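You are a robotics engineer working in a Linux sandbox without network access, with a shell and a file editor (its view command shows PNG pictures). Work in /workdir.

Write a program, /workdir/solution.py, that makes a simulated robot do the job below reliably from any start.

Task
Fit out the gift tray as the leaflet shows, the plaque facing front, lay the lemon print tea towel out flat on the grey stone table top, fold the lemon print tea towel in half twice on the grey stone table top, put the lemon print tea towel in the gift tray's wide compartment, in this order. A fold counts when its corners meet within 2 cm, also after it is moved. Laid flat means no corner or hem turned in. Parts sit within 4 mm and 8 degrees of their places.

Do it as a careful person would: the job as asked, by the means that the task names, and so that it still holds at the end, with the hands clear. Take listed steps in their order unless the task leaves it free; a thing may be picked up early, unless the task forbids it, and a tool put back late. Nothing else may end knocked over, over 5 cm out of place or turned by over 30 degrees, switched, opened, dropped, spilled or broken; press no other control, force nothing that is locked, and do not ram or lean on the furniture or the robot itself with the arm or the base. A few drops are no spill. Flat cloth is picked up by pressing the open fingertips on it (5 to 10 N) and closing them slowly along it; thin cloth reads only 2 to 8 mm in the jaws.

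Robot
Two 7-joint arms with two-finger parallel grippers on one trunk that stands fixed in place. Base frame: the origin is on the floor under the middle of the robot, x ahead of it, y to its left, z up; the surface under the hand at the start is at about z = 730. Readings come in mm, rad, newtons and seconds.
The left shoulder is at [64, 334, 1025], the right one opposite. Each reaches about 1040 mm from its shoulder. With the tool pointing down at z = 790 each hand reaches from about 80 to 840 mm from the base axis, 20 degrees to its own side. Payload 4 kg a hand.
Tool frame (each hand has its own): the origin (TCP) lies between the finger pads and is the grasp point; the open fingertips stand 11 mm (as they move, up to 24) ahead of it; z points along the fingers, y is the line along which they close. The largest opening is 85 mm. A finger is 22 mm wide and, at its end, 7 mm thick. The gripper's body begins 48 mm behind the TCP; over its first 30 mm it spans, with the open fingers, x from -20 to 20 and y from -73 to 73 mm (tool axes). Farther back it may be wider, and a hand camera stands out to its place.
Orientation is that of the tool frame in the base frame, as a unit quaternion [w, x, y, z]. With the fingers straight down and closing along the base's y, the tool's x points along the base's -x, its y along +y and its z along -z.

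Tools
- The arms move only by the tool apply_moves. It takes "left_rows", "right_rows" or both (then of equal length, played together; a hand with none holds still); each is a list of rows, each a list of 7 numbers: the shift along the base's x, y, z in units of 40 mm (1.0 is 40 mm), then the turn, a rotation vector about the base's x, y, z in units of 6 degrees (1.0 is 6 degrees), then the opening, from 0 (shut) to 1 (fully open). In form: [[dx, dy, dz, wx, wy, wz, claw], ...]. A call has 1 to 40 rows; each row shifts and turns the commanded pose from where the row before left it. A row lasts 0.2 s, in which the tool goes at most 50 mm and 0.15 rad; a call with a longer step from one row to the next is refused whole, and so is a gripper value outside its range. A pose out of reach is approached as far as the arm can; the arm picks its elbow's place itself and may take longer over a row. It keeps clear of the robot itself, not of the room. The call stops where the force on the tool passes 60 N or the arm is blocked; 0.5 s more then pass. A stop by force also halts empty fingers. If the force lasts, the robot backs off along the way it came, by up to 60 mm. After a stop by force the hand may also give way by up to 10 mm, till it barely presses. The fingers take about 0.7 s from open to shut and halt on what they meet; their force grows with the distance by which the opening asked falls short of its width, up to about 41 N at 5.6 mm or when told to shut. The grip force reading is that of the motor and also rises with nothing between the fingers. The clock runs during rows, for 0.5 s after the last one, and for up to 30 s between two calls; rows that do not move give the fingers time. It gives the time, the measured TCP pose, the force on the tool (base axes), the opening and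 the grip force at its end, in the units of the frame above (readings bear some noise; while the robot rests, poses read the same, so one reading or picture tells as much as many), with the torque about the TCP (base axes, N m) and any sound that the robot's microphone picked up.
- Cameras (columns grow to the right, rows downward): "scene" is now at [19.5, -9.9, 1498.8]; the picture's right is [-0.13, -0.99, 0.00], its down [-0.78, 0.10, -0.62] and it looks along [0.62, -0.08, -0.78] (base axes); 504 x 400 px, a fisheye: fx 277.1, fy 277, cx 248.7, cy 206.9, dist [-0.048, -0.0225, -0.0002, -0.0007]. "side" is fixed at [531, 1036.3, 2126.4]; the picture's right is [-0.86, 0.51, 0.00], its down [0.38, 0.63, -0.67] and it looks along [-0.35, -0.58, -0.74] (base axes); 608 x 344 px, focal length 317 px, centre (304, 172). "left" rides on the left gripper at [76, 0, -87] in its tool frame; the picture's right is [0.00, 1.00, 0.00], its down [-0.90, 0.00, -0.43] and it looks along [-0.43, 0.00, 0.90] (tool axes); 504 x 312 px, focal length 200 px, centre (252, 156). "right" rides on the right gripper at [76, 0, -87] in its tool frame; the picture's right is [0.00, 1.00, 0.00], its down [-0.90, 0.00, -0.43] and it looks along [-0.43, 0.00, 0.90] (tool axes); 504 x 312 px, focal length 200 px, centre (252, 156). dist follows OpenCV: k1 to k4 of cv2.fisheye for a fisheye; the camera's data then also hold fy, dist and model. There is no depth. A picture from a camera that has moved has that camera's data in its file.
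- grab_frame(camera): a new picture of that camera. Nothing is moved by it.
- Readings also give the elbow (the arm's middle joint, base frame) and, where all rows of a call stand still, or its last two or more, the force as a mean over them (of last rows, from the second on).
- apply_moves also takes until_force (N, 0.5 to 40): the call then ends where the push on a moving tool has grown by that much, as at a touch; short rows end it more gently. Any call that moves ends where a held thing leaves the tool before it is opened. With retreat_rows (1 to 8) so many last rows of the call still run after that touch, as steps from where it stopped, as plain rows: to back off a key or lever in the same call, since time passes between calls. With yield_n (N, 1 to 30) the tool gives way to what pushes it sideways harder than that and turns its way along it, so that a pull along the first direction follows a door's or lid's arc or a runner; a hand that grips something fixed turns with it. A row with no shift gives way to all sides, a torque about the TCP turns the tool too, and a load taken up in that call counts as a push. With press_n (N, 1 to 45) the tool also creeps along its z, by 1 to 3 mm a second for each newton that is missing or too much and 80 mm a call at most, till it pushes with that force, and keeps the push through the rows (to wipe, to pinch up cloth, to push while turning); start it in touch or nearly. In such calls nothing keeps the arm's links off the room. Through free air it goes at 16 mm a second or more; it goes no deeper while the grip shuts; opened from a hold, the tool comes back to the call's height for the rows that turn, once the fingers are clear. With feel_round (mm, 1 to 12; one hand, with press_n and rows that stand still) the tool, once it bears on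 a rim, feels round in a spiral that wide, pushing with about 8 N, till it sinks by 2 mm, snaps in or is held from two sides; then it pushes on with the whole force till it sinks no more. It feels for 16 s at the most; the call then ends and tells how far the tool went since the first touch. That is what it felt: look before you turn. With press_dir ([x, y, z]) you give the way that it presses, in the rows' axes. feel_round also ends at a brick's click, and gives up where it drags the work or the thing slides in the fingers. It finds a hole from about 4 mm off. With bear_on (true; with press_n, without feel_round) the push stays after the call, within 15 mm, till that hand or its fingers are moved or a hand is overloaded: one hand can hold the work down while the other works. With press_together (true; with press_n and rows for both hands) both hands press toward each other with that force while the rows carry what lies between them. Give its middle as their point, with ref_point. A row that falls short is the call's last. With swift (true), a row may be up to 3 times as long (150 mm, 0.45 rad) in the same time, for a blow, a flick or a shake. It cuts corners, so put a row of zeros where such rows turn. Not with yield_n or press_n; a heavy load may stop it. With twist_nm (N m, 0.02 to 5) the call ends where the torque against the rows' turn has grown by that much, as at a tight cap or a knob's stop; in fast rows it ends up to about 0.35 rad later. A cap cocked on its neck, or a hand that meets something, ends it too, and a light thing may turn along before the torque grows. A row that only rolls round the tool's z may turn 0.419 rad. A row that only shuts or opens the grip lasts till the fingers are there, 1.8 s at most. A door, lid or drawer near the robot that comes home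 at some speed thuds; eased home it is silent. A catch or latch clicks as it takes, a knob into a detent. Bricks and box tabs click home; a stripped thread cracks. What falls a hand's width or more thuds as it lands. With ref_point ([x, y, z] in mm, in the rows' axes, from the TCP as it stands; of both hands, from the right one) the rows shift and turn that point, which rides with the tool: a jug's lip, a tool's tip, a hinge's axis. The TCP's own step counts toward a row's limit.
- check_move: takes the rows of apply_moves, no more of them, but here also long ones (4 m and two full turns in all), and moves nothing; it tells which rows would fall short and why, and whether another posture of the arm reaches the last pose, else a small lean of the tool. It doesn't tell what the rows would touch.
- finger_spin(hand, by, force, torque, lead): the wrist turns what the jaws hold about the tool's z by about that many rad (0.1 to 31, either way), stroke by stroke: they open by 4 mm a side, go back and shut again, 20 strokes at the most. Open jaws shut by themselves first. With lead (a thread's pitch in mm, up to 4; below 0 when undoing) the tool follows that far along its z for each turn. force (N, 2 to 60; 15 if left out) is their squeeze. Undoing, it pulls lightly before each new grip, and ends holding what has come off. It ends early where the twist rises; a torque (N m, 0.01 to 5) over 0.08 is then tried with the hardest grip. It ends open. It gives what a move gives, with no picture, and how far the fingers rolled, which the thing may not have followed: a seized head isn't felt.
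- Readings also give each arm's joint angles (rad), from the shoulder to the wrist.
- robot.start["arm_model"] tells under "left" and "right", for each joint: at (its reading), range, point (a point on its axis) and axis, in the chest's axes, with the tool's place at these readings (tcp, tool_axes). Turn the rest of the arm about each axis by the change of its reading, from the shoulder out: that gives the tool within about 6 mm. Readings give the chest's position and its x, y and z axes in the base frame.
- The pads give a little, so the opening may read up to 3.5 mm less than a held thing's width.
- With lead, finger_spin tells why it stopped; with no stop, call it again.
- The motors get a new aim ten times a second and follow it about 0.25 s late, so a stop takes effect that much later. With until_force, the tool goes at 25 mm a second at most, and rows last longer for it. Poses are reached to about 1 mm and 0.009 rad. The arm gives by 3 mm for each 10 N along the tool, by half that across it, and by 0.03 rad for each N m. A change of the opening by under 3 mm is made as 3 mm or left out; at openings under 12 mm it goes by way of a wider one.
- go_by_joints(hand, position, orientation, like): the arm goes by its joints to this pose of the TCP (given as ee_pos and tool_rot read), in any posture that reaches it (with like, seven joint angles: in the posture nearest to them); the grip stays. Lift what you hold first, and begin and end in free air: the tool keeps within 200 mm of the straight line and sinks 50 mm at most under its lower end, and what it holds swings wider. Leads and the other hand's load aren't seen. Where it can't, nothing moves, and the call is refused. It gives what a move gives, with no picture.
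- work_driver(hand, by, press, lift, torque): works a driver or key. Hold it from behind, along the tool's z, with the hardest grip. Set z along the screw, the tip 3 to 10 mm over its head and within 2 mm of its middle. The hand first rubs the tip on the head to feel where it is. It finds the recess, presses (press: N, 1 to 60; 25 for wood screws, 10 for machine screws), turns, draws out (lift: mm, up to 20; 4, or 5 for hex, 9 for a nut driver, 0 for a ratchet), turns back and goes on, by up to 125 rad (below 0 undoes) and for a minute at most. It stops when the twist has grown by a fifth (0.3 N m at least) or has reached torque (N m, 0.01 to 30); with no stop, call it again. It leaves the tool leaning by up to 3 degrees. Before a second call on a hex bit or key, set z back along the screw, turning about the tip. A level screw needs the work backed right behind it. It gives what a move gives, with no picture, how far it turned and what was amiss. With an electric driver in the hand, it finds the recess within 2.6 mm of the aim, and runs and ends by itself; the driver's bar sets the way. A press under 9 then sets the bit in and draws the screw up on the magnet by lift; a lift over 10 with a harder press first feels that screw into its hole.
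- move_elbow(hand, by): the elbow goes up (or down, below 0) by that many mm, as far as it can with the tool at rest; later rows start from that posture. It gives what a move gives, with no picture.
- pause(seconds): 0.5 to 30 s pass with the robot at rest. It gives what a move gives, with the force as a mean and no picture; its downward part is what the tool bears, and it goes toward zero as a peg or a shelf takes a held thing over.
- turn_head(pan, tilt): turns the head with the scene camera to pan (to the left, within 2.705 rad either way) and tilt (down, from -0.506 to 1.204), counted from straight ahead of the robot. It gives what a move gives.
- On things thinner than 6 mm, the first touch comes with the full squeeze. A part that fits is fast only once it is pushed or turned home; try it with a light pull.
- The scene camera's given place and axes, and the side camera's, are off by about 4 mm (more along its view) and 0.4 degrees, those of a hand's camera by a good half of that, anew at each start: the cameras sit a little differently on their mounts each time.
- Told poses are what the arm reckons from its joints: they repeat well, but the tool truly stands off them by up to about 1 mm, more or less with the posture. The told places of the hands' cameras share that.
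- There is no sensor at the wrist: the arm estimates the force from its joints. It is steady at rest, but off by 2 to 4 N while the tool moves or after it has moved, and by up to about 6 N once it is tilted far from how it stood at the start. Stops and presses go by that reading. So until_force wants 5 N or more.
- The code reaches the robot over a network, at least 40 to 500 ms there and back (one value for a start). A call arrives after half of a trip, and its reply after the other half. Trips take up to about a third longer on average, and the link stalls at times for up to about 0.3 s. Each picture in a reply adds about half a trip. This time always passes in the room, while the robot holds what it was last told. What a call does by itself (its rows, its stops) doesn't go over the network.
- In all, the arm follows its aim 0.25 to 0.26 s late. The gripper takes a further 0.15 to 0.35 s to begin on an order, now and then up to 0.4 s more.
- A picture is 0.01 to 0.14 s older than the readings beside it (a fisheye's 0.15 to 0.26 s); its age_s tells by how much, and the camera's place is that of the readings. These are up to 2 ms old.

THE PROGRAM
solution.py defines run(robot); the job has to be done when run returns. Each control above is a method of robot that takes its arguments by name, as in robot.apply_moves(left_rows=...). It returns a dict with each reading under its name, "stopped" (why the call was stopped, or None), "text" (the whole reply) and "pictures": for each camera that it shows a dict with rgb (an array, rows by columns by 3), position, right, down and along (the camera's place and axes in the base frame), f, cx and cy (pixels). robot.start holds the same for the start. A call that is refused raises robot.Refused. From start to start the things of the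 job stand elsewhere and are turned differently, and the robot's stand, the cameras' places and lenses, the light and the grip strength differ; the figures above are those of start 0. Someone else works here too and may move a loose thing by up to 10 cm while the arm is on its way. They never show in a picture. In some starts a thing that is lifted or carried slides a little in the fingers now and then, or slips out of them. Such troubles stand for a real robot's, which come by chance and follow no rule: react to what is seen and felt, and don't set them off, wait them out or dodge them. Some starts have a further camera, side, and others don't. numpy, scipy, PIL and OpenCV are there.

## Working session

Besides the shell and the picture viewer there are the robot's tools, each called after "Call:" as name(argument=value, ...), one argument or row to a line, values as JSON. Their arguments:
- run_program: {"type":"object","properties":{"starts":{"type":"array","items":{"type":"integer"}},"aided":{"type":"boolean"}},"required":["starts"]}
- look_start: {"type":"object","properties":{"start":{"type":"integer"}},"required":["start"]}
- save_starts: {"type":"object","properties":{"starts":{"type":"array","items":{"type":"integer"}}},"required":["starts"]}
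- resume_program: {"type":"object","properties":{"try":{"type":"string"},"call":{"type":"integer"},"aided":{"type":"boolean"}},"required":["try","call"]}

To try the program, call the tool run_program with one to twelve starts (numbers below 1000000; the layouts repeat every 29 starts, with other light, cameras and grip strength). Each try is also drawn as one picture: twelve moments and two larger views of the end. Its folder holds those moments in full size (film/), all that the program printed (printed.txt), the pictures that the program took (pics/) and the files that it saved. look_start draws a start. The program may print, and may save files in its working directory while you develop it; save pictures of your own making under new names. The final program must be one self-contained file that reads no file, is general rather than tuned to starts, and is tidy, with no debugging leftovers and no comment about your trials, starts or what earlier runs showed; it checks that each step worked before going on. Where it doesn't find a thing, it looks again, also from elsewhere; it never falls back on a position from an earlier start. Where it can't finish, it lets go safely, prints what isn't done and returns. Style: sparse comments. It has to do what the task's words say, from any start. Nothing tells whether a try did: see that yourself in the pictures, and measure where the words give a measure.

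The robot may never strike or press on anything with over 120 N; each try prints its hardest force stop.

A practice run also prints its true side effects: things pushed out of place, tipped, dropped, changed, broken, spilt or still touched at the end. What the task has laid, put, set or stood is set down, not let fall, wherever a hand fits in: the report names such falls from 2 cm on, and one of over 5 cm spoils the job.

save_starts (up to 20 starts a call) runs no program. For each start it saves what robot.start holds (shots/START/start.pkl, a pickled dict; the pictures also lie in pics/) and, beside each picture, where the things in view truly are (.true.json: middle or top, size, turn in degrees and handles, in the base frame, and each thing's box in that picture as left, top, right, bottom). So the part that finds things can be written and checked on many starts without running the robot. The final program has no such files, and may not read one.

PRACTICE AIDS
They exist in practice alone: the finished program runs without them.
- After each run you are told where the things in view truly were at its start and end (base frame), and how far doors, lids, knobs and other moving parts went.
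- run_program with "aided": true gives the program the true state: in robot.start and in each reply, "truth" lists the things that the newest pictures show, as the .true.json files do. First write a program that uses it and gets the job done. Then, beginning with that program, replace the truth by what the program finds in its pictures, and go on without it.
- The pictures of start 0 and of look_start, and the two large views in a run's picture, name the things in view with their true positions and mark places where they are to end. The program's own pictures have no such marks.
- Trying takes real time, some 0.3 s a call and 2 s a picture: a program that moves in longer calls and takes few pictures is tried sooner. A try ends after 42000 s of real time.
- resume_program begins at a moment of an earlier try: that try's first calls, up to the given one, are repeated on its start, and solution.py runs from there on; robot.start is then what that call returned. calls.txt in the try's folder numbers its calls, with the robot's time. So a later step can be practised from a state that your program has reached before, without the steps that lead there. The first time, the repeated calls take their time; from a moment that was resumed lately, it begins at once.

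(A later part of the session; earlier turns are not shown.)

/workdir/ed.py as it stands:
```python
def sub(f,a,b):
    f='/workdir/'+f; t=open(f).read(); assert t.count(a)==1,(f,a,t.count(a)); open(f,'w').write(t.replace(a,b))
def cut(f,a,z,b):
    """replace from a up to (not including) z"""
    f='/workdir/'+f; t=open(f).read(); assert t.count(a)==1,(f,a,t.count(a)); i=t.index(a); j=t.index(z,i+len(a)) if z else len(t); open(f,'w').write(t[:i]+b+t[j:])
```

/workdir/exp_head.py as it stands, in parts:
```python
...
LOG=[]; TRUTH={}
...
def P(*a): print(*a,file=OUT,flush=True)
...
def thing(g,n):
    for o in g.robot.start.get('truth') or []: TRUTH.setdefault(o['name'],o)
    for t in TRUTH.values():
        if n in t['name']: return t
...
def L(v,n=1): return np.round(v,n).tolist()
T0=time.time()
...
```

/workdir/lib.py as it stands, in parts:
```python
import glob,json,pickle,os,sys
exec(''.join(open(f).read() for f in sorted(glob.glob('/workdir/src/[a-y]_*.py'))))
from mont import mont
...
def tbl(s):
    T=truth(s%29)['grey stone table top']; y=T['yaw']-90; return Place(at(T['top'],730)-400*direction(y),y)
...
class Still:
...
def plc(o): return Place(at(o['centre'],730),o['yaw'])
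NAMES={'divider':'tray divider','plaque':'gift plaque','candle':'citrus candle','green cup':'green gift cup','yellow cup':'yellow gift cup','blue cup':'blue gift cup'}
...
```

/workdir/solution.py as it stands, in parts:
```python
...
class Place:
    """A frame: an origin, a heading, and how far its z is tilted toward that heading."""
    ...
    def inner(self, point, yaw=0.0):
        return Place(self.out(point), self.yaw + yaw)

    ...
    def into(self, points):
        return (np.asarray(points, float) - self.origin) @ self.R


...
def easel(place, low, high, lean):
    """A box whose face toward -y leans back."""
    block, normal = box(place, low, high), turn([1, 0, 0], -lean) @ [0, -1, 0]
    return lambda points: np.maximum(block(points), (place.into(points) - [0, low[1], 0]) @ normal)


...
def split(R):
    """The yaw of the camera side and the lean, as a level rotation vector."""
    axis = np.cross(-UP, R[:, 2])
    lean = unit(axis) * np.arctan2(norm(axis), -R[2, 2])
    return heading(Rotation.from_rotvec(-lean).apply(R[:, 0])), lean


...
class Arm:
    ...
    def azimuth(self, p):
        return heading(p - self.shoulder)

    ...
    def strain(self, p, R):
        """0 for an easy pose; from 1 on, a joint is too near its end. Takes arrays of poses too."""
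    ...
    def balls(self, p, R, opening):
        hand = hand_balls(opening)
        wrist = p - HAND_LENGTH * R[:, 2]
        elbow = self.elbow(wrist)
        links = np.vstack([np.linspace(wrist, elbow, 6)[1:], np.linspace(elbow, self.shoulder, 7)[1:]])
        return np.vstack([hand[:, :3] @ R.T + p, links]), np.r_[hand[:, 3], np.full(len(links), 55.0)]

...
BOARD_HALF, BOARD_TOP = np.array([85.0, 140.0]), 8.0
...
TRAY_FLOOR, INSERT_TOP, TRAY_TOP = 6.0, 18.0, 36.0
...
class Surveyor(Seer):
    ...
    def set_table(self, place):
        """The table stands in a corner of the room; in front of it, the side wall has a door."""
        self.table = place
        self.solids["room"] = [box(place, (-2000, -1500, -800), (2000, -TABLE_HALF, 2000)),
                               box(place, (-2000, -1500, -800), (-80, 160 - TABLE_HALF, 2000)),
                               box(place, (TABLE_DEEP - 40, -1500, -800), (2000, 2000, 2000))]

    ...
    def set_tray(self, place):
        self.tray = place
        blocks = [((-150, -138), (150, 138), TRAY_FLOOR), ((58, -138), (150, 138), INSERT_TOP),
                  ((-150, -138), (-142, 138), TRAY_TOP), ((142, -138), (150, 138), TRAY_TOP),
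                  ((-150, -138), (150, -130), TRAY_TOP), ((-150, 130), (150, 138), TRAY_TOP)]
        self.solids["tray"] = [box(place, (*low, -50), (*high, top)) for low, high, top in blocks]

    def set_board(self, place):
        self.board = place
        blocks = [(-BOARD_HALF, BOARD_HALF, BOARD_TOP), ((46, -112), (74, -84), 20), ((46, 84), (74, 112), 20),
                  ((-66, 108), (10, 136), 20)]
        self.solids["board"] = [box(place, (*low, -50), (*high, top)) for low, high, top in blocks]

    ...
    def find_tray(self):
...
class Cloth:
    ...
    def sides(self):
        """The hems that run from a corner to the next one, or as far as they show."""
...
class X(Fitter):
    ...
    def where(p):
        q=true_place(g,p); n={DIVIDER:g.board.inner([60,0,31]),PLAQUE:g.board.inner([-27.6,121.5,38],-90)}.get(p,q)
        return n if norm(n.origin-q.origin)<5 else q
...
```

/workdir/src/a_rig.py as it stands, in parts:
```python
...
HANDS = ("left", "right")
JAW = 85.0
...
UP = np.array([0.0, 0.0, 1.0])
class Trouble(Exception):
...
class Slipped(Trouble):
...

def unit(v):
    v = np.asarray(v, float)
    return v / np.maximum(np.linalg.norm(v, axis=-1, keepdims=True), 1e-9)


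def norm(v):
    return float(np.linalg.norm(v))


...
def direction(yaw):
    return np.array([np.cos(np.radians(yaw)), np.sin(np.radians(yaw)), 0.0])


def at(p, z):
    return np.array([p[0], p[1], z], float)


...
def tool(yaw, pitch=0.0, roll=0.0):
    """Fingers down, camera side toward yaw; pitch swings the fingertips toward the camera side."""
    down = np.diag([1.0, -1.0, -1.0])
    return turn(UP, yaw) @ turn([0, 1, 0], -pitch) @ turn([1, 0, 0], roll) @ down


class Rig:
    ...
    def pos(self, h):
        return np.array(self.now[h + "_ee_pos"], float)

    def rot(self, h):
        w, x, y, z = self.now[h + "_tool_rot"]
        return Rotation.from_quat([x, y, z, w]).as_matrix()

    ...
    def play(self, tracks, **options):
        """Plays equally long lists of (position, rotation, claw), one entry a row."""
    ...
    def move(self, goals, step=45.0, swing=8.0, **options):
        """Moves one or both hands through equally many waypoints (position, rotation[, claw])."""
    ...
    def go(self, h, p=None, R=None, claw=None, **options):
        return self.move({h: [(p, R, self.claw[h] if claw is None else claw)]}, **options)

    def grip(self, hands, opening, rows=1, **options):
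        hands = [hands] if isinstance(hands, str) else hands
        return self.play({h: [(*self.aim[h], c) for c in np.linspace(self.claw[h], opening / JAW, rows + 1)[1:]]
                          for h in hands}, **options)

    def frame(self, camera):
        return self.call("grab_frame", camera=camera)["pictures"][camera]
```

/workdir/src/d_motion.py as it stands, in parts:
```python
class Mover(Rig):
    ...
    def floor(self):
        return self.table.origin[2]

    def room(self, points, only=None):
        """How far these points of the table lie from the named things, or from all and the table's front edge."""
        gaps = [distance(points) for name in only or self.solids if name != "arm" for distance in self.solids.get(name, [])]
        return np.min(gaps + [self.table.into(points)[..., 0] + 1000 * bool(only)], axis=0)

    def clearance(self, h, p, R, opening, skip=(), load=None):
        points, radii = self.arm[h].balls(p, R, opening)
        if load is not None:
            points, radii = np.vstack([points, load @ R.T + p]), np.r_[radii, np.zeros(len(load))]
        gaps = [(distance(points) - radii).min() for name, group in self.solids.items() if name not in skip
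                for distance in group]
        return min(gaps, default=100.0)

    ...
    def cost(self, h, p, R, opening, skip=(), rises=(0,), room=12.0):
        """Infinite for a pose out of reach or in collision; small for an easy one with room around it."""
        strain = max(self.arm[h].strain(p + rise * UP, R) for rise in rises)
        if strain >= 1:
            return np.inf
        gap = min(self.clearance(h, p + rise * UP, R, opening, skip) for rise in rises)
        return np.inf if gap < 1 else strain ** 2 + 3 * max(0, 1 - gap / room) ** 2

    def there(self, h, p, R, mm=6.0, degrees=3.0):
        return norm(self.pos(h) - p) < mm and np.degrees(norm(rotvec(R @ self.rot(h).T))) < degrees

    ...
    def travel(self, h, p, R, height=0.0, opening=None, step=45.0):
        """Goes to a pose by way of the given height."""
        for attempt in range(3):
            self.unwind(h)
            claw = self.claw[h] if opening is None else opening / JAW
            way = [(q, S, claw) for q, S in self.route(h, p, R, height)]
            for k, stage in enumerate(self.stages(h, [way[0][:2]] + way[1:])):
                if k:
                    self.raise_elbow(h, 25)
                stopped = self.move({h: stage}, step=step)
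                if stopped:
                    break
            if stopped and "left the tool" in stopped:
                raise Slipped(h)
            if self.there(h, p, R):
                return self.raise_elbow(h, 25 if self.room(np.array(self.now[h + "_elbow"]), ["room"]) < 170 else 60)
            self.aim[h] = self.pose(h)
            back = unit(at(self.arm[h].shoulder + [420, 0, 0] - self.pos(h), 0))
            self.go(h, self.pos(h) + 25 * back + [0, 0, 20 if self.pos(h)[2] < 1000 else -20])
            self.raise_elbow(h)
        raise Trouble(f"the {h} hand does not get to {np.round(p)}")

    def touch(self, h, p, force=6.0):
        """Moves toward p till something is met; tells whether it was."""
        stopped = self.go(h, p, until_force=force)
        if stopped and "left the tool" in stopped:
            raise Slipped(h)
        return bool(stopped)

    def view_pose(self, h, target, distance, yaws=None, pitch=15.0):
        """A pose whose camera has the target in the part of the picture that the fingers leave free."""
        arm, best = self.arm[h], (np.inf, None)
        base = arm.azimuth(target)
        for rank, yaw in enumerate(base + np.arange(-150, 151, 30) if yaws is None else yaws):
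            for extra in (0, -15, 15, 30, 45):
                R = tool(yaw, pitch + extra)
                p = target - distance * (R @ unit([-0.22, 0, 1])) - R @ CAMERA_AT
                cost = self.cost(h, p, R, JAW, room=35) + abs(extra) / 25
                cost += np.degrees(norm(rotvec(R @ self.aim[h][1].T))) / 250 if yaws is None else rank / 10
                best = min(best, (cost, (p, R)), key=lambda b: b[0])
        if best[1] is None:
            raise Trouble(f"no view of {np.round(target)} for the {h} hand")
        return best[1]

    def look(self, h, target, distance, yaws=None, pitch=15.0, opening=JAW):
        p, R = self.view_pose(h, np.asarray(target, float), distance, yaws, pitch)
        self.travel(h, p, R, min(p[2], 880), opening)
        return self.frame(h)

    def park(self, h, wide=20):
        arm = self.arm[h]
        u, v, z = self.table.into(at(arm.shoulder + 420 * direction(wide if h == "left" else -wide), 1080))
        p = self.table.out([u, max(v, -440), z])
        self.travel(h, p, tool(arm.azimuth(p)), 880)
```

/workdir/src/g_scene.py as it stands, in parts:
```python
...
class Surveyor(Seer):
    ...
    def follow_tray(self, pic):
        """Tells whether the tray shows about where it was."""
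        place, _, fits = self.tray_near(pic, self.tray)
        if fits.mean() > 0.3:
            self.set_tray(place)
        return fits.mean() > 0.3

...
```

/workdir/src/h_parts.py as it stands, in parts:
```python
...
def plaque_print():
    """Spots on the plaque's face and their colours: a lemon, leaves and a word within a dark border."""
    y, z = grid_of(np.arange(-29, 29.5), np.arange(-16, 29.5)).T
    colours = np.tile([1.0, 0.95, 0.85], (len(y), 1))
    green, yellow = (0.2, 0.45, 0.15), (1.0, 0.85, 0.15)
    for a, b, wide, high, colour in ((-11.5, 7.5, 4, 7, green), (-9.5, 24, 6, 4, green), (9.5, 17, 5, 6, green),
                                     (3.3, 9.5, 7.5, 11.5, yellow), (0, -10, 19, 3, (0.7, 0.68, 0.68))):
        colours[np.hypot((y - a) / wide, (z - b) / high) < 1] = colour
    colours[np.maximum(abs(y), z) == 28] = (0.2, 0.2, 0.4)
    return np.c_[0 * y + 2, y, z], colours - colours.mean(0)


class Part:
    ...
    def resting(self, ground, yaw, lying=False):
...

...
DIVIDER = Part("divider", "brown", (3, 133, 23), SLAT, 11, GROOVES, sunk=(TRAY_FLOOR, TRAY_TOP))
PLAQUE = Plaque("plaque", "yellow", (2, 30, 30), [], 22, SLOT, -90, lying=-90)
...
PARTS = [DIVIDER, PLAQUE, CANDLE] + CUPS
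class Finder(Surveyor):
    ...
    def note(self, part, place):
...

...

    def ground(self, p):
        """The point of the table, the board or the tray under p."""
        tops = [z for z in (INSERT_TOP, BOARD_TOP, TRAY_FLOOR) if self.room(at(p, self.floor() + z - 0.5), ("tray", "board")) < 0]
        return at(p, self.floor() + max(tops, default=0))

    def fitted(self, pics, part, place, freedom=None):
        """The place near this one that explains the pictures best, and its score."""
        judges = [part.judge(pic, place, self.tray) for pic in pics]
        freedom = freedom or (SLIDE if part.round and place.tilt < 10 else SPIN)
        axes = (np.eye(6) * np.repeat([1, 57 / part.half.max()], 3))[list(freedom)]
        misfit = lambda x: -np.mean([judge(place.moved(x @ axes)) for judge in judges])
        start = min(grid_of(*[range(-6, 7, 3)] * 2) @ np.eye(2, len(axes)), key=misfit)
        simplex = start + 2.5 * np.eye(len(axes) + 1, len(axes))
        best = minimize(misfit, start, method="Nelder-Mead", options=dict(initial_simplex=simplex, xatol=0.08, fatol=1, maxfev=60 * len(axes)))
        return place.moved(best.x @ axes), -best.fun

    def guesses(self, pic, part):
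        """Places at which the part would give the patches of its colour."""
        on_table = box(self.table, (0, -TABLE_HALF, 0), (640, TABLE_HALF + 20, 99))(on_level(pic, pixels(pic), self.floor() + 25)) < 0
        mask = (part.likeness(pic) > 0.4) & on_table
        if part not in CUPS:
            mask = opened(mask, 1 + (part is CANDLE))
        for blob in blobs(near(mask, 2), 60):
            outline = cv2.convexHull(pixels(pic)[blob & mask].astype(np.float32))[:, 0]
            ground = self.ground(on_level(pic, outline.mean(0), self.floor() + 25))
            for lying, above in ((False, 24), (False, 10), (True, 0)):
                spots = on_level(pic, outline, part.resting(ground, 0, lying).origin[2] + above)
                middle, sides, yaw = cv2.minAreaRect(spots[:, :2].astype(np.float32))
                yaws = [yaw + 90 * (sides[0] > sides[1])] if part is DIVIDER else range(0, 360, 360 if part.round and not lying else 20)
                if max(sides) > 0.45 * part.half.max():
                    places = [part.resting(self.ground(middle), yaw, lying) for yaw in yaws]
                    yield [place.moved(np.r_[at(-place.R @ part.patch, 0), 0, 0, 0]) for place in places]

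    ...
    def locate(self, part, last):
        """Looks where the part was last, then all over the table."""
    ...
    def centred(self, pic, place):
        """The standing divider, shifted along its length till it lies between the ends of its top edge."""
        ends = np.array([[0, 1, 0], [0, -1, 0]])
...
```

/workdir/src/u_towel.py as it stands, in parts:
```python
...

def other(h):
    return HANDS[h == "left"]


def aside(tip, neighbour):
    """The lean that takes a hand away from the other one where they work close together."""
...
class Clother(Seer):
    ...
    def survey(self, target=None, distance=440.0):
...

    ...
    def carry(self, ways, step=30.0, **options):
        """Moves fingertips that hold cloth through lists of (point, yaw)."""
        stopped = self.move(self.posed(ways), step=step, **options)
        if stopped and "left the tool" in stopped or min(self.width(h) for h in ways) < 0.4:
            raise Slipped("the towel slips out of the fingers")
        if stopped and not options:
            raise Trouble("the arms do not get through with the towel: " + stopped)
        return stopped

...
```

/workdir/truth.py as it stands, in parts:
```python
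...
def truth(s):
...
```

View /tmp/a.png

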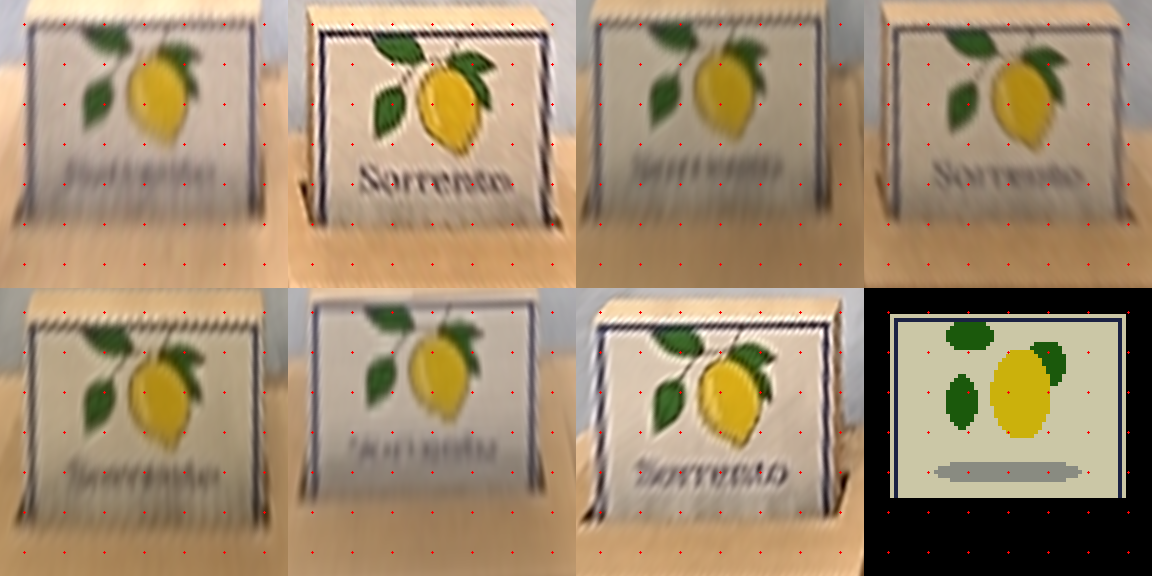

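```bash
cd /workdir && python3 - <<'E'
from ed import *
cut('src/h_parts.py','    def ground(self, p):','    def fitted','''    def ground(self, part, p):
        """The point on which a part over p would rest."""
        if norm((self.seat(part).origin - at(p, 0))[:2]) < 9:
            return at(p, self.seat(part).origin[2] - part.half[2])
        tops = [z for z, name in ((INSERT_TOP, "tray"), (BOARD_TOP, "board"), (TRAY_FLOOR, "tray"))
                if self.room(at(p, self.floor() + z - 0.5), [name]) < 0]
        return at(p, self.floor() + max(tops, default=0))

''')
sub('src/h_parts.py','self.ground(on_level','self.ground(part, on_level')
sub('src/h_parts.py','self.ground(middle)','self.ground(part, middle)')
sub('src/h_parts.py','''    return np.c_[0 * y + 2, y, z], colours - colours.mean(0)''','''    colours = ndimage.gaussian_filter(colours.reshape(59, -1, 3), (0.8, 1.3, 0)).reshape(-1, 3)
    return np.c_[0 * y + 2, y, z], colours - colours.mean(0)''')
E
cat > src/i_fitter.py <<'E'


FITS = "right"
PITCHES = np.arange(-80, 81, 10)
AHEAD, PLAY = 10.0, 9.0
CARRY_HEIGHT = 150.0


class Holds:
    """What each way for a hand to hold a part in one place costs, by pitch and by the side of the camera."""

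    def __init__(self, mover, part, place, h=FITS):
        self.part, self.place, self.hand = part, place, h
        self.sides = np.arange(0, 360, 15 if part.round else 90)
        self.costs = np.full((len(PITCHES), len(self.sides)), np.inf)
        low = [name for name in mover.solids if name not in ("room", "leaflet")]
        for i, j in np.ndindex(self.costs.shape):
            p, R = self.pose(i, j)
            opening = part.across(self.sides[j]) + PLAY
            if opening < JAW and R[2, 2] < -0.55 and mover.arm[h].strain(p, R) < 1:
                points, radii = mover.arm[h].balls(p, R, opening)
                if (points[:, 2] - radii).min() > mover.floor() + 1:
                    self.costs[i, j] = mover.cost(h, p, R, opening, (part.name,), (0, 80), 5) + (PITCHES[i] / 70) ** 2
            if np.isfinite(self.costs[i, j]):
                self.costs[i, j] += 3 * max(0, 1 - mover.clearance(h, p, R, opening, low) / 18) ** 2 + 8 * R[2, 1] ** 2

    def pose(self, i, j, place=None, held=AHEAD * UP):
        place = place or self.place
        R = place.R @ tool(self.sides[j], PITCHES[i])
        return place.out(self.part.grip) - R @ held, R


class Carry:
    """The best way to take a part from one place to another: a pitch, and a side at either end."""

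    def __init__(self, source, target, extra=0.0):
        self.source, self.target, self.part, self.hand = source, target, source.part, source.hand
        costs = source.costs[:, :, None] + target.costs[:, None, :]
        if not self.part.round:
            period = 180 if self.part is DIVIDER else 360
            costs += np.where((source.sides[:, None] - target.sides) % period, np.inf, 4 * (source.sides % 180 == 0))
        self.cost = costs.min() + extra
        self.pitch, self.first, self.last = np.unravel_index(costs.argmin(), costs.shape)
        self.across = self.part.across(source.sides[self.first])
        self.held = AHEAD * UP

    def start(self, place=None):
        return self.source.pose(self.pitch, self.first, place)

    def end(self, place=None):
        return self.target.pose(self.pitch, self.last, place, self.held)


class Fitter(Finder):
    """Brings the parts to their seats."""

    def settle(self, h, p, R):
        """Takes out what the arm falls short of a pose."""
        self.go(h, p, R)
        for _ in range(2):
            if not self.there(h, p, R, 0.7, 0.3):
                self.go(h, self.aim[h][0] + 0.9 * (p - self.pos(h)), R @ self.rot(h).T @ self.aim[h][1])

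    def bench(self, part, h):
        """A free spot, in the tray or on the board, at which a part is set down to be taken anew."""
        others = [other.name for other in PARTS if other is not part]
        if h == FITS:
            spots = [self.tray.out([-44, y, TRAY_FLOOR]) for y in (0, -55, 55)]
        else:
            spots = [self.board.out([56, y, BOARD_TOP]) for y in (0, -45, 45)]
        return max(spots, key=lambda spot: min(self.room(spot + 20 * UP, others), 60))

    def detours(self, source, seat):
        """Carries to the bench. A part that lies with its foot toward the arm may first have to be laid the other way round."""
        part, h = source.part, source.hand
        spot = self.bench(part, h)
        for yaw in [0] if part.round else self.tray.yaw + np.array([-37, 37]) if part is DIVIDER else range(0, 360, 20):
            place = part.resting(spot, yaw)
            yield Carry(source, Holds(self, part, place, h), Carry(Holds(self, part, place), seat).cost + 2 + (h != FITS))
        if part.round and source.place.tilt > 30 and norm(source.place.origin - spot) > 45:
            yield Carry(source, Holds(self, part, part.resting(spot, self.arm[FITS].azimuth(spot) + 180, True), h), seat.costs.min() + 7)

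    def plan(self, part):
        place, seat = self.places[part], Holds(self, part, self.seat(part))
        source = Holds(self, part, place)
        carries = [Carry(source, seat, 0 if place.tilt < 3 else np.inf)]
        if carries[0].cost > 2:
            carries += self.detours(source, seat)
            if part is not DIVIDER:
                carries += self.detours(Holds(self, part, place, other(FITS)), seat)
        best = min(carries, key=lambda carry: carry.cost)
        if best.cost == np.inf:
            raise Trouble(f"the {part.name} cannot be reached")
        return best, best.target is seat

    def sighted(self, carry, opening):
        """Looks at the part from close by, just before it is taken."""
        h, part, place = carry.hand, carry.part, carry.source.place
        p, R = carry.start()
        if part is PLAQUE:
            pic = self.look(h, place.origin, 190, place.yaw + 180 + np.array([0, 20, -20, 40, -40]), 52)
        else:
            self.travel(h, p + R @ ([40, 0, -125] if part is DIVIDER else [0, 0, -40]), R, self.floor() + CARRY_HEIGHT, opening)
            pic = self.frame(h)
        place = self.confirmed(pic, part, place, 20 if part is DIVIDER else 9)
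        if place is None:
            raise Trouble(f"the {part.name} is not where it was")
        return self.centred(pic, place) if part is DIVIDER else place

    def pick(self, carry):
        h, part, across = carry.hand, carry.part, carry.across
        opening = across + max([PLAY] + [w for w in (14, 22) if self.clearance(h, *carry.start(), across + w, (part.name,)) > 3])
        place = self.sighted(carry, opening if part.round else JAW)
        p, R = carry.start(place)
        if not part.round:
            self.travel(h, p - 50 * R[:, 2], R, self.floor() + CARRY_HEIGHT, opening)
        self.settle(h, p - 32 * R[:, 2], R)
        if self.touch(h, self.aim[h][0] + 32 * R[:, 2], 12):
            raise Trouble(f"the fingers meet something at the {part.name}")
        self.grip(h, max(across - 6, 0))
        if not max(across - 6, 0.8) < self.width(h) < across + 4:
            raise Trouble(f"the {part.name} is not in the fingers")
        p, R = self.pose(h)
        self.load[h] = (place.out(part.corners) - p) @ R
        carry.held = (place.out(part.grip) - p) @ R * [1, 0, 1]
        del self.solids[part.name]
        self.go(h, self.aim[h][0] + 24 * UP, step=12)

    def hover(self, h, p, R):
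        width = self.width(h)
        self.travel(h, p, R, self.floor() + CARRY_HEIGHT)
        if self.width(h) < width - 2.5:
            raise Slipped(h)

    def release(self, h):
        self.aim[h] = self.aim[h] if self.there(h, *self.aim[h], 3) else self.pose(h)
        self.load.pop(h, None)
        self.grip(h, min(self.width(h) + PLAY + 1, JAW))
        p, R = self.aim[h]
        self.move({h: [(p - 34 * R[:, 2], R), (p - 34 * R[:, 2] + 30 * UP, R)]}, step=18)

    def set_down(self, carry, place):
        p, R = carry.end(place)
        self.hover(carry.hand, p + 18 * UP, R)
        self.touch(carry.hand, p - 4 * UP, 6)
        self.release(carry.hand)
        self.note(carry.part, place)

    def insert(self, carry):
        """Lowers the part into its seat, a plate with a slight stir that lets both its ends in; tells whether it went down."""
        part = carry.part
        p, R = carry.end()
        self.hover(FITS, p + (part.depth + 45) * UP, R)
        if not self.follow_tray(self.frame(FITS)):
            self.find_tray()
            p, R = carry.end(self.seat(part))
            self.hover(FITS, p + (part.depth + 45) * UP, R)
        p, R = carry.end(self.seat(part))
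        self.settle(FITS, p + (part.depth + 7) * UP, R)
        (top, R), claw = self.aim[FITS], self.claw[FITS]
        stir = [] if part.round else [top + 1.6 * direction(50 * k) - (6 + k / 2) * UP for k in range(15)] + [top - 14 * UP]
        self.move({FITS: [(q, R) for q in stir + [top - (part.depth + 11) * UP]]}, until_force=7)
        if self.pos(FITS)[2] > p[2] + 3:
            feel = {"feel_round": 3} if self.pos(FITS)[2] > p[2] + 7 else {}
            self.play({FITS: [(*self.aim[FITS], claw)] * 5}, press_n=14, press_dir=[0, 0, -1], **feel)
        return self.pos(FITS)[2] < p[2] + 4.5

    def is_seated(self, part):
        yaws = self.tray.yaw + np.array([0, 20, -20, 180, 160, 200, 40, -40, 140, 220, 90, -90])
        pic = self.look(FITS, self.tray.out([80, -25 * (part is PLAQUE), INSERT_TOP]), 250, yaws, 36)
        if not self.follow_tray(pic):
            pic = self.find_tray()
        return self.confirmed(pic, part, self.seat(part), 12 if part is DIVIDER else 5) is not None

    def advance(self, part):
        """Takes a part to its seat, or to where it can be taken better; tells whether it is seated."""
        carry, final = self.plan(part)
        if carry.hand != FITS:
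            self.park(FITS)
        self.pick(carry)
        if not final:
            self.set_down(carry, carry.target.place)
        elif self.insert(carry) or part is not DIVIDER:
            self.release(FITS)
            self.note(part, self.seat(part))
            if not self.is_seated(part):
                raise Trouble(f"the {part.name} does not sit right")
            return True
        else:
            self.set_down(carry, part.resting(self.bench(part, FITS), self.tray.yaw + 37))
        return False

    def clear_hands(self):
        for h in HANDS:
            if h in self.load or self.pos(h)[2] < self.floor() + 90:
                self.release(h)
        if self.arm["left"].azimuth(self.pos("left")) < 50:
            self.park("left", 55)

    def fit(self, part):
        last = None if part in self.places else self.board.origin
        for attempt in range(9):
            try:
                if last is not None:
                    self.locate(part, last)
                    if norm(self.places[part].origin - self.seat(part).origin) < 6 and self.is_seated(part):
                        return
                if self.advance(part):
                    return
                last = None
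            except Trouble as trouble:
                held = [self.pos(h) for h in self.load]
                last = held[0] if held else self.places.get(part, self.board).origin
                self.troubled(trouble)
            self.clear_hands()
        raise Trouble(f"the {part.name} is not in its place")

    def fit_out(self):
        self.take_stock(self.survey())
        for part in PARTS:
            self.fit(part)
E
python3 - <<'E'
import sys; sys.path.insert(0,'/workdir')
from ed import *
sub('src/u_towel.py','''def other(h):
    return HANDS[h == "left"]


''','')
sub('src/a_rig.py','''def unit(v):''','''def other(h):
    return HANDS[h == "left"]


def unit(v):''')
sub('src/i_fitter.py','[other.name for other in PARTS if other is not part]','[each.name for each in PARTS if each is not part]')
sub('src/a_rig.py','''            if stopped:
                return stopped
''','''            if stopped and "left the tool" in stopped:
                raise Slipped("a thing slips out of the fingers")
            if stopped:
                return stopped
''')
sub('src/d_motion.py','''            if stopped and "left the tool" in stopped:
                raise Slipped(h)
            if self.there''','''            if self.there''')
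cut('src/d_motion.py','''        stopped = self.go(h, p, until_force=force)''','''
    def view_pose''','''        return bool(self.go(h, p, until_force=force))
''')
sub('src/d_motion.py','''        self.travel(h, p, R, min(p[2], 880), opening)''','''        self.travel(h, p, R, min(p[2], 880), None if h in self.load else JAW)''')
sub('src/d_motion.py','pitch=15.0, opening=JAW):','pitch=15.0):')
sub('src/u_towel.py','if stopped and "left the tool" in stopped or min(','if min(')
sub('src/i_fitter.py','raise Slipped(h)','raise Slipped("the part is no longer in the fingers")')
E
cat > exp_tray.py <<'E'
def tdiff(g,part,pl):
    o=thing(g,NAMES[part.name])
    if pl is None or o is None: return None
    d=pl.into(o['centre']) if not part.round else np.array(o['centre'])-pl.origin
    return '%s%s'%(L(d),' tilt%d/%.0f'%(o['tilt'],pl.tilt) if o['tilt']>2 or pl.tilt>2 else '')
def tag(*t): LOG[-1][2]['tag']=tuple((x.origin,x.R) if isinstance(x,Place) else x for x in t)
class TrayDev:
    def take_stock(s,pic):
        LOG[-1][2]['mount']=s.mount; super().take_stock(pic); P('stock',[p.name for p in PARTS if p not in s.places or thing(s,NAMES[p.name]) and norm(s.places[p].origin-thing(s,NAMES[p.name])['centre'])>4],'t',s.now['time'])
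    def plan(s,part):
        c,f=super().plan(part); P(part.name,c.hand[0],'cost %.1f'%c.cost,PITCHES[c.pitch],'w%.0f'%c.across,'seat' if f else 'bench%.0f'%c.target.place.tilt,'c%d'%len(LOG)); return c,f
    def confirmed(s,pic,part,place,*a):
        tag('near',part.name,place); r=super().confirmed(pic,part,place,*a)
        if r is None: f,sc=s.fitted([pic],part,place); P('    unconfirmed %.2f'%sc,L(f.origin-place.origin),'true',tdiff(s,part,place))
        return r
    def sighted(s,c,o):
        r=super().sighted(c,o); P('    see',tdiff(s,c.part,r)); return r
    def insert(s,c):
        n=len(LOG); r=super().insert(c); P('    down',r,L(s.pos('right')[2]-c.end()[0][2]),[k for e in LOG[n:] for k in('press_n','feel_round') if k in e[1]]); return r
    def is_seated(s,part):
        r=super().is_seated(part); tag('after',part.name); o=thing(s,NAMES[part.name])
        P('    seated',r,*((L(plc(thing(s,'wooden gift')).into(o['centre'])-part.seat),o['tilt']) if o else ())); return r
    def part_in(s,pic,part):
        r=super().part_in(pic,part)
        if LOG[-1][0]=='grab_frame' and 'mount' not in LOG[-1][2]: tag('search',part.name); P('    search %.2f'%r[1],tdiff(s,part,r[0]))
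        return r
    def troubled(s,e): P('    TROUBLE',e,'c%d'%len(LOG),'at',L(s.table.into(s.pos('right')),0),s.width('right'))
E
cat > x2.py <<'E'
class X(TrayDev,Fitter): pass
@guarded
def run(robot):
    g=X(robot); g.fit_out()
    P('DONE t',g.now['time'],'real %.0f'%(time.time()-T0))
E
cat > lt.py <<'E'
import sys,glob,re
for d in sorted(glob.glob('runs/'+sys.argv[1]+'*'),key=lambda d:int(d.split('start')[1])):
    if len(sys.argv)>2 and d.split('start')[1] not in sys.argv[2:]: continue
    t=open(d+'/out.txt').read().split('TOWEL')[0]
    t=re.sub(r"\n  ! \d+ \['stopped in row \d+ \(\w+ hand\): it sank.*",'',t); t=re.sub(r"\['stopped in row \d+ \(\w+ hand\): (.{1,40}).*",r'\1',t)
    t=re.sub(r'\n +',' | ',t).replace(', ',',').replace(' []','').replace('seated True','OK').replace('down True','dn')
    out=[]
    for l in t.split('\n'):
        v=[abs(float(x)) for m in re.findall(r'\[([-\d.,]+)\]',l) for x in m.split(',')]
        if 'OK' in l and max(v,default=0)<2.6 and not re.search('feel|!|TROUBLE|False',l): l=l.split(' r cost')[0]+' ok'
        out.append(l[:420])
    print('==',d[5:],'\n'.join(out[:16]).replace('ok\n','ok; '))
E
cat src/[a-y]_*.py exp_head.py exp_tray.py x2.py > solution.py
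cat > t8.py <<'E'
from lib import *
import time
LF=pickle.load(open('leaflets.pkl','rb'))
def world(s,cls=Fitter):
    g=cls(Still(start(s))); T=truth(s); g.set_table(tbl(s)); g.set_tray(plc(T['wooden gift tray'])); g.set_board(plc(T['cup board']))
    g.solids['leaflet']=[easel(plc(LF[s]) if s in LF else g.table.inner([600,-290,0],-90),(-215,-104,-50),(215,96,270),26)]
    for p in PARTS:
        o=T[NAMES[p.name]]; g.note(p,Place(o['centre'],o['yaw']-(90 if p is PLAQUE else 0),p.lying if o['tilt']>10 else 0))
    return g
if __name__=='__main__':
  for s in range(29):
    g=world(s); txt=[]; t0=time.time()
    for p in PARTS:
        t=''
        for k in range(4):
            try: c,f=g.plan(p)
            except Trouble: t+='NONE'; break
            t+='%s%.1f@%d%s%s>'%('L' if c.hand=='left' else '',c.cost,PITCHES[c.pitch],'W' if c.across==60 else '','ly' if c.target.place.tilt>1 else ''); g.note(p,c.target.place)
            if f: break
        g.note(p,g.seat(p)); txt.append(t[:-1] if t.count('>')>1 or c.cost>1 or 'NONE' in t else '.')
    print(s,' '.join(txt))
E
python3 t11.py | grep -o 'face [^ ]*' | tr '\n' ' '; time python3 t8.py
```

```text
face .80(-.3,.3,.0) face .76(.4,-.7,.5) face .80(-.4,-1.6,.6) face .83(.4,1.0,-.0) face .77(-.8,1.2,.4) face .80(1.3,.1,-.5) face .39(FAR,38.1)L90/0 face .83(-.0,.5,-.1) face .82(-.8,.2,-.4) face .78(1.5,1.0,-.2) 0 . . . 2.7@-40>0.0@0 . .
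1 . L3.0@0>0.0@0 . . . .
2 . . . . 3.1@50>0.0@0 .
3 . . . . . .
4 . . . . . .
5 . . . . . .
6 . 2.3@-20>0.0@0 . . . .
7 . . . 2.4@30>0.0@0 2.4@-30>0.0@0 .
8 . 2.7@-40>0.0@0 . . . .
9 . 6.1@-20W . 3.3@-50>0.0@0 . .
10 . 6.2@-30W . . L3.4@30>0.0@0 .
11 . . . . . .
12 . . 4.4@50>0.0@-10 . . .
13 . 2.9@-40>0.0@0 . . . .
14 . . . . . .
15 . . . 2.7@-40>0.0@0 2.4@30>0.0@0 .
16 . . . . . .
17 . . . . 2.4@-30>0.0@0 .
18 . 2.2@-20>0.0@0 3.0@-50>0.0@0 . . L3.4@30>0.0@0
19 . . . 4.0@-30>0.0@-10 . .
20 . . . . . .
21 . . . 9.9@-70ly>L3.6@-30>0.0@0 . .
22 . . . . . .
23 . 2.4@-30>0.0@-10 . . . .
24 . . . . 2.8@-30>0.0@0 2.4@30>0.0@0
25 . . . . 2.5@30>0.0@-10 .
26 . . . . . .
27 . 2.2@20>0.0@0 . . L3.5@30>0.0@0 .
28 . 2.4@-30>0.0@0 . L9.8@-80ly>2.4@-30>0.0@0 . .
real	2m10.062s
user	2m10.081s
sys	0m0.059s
```

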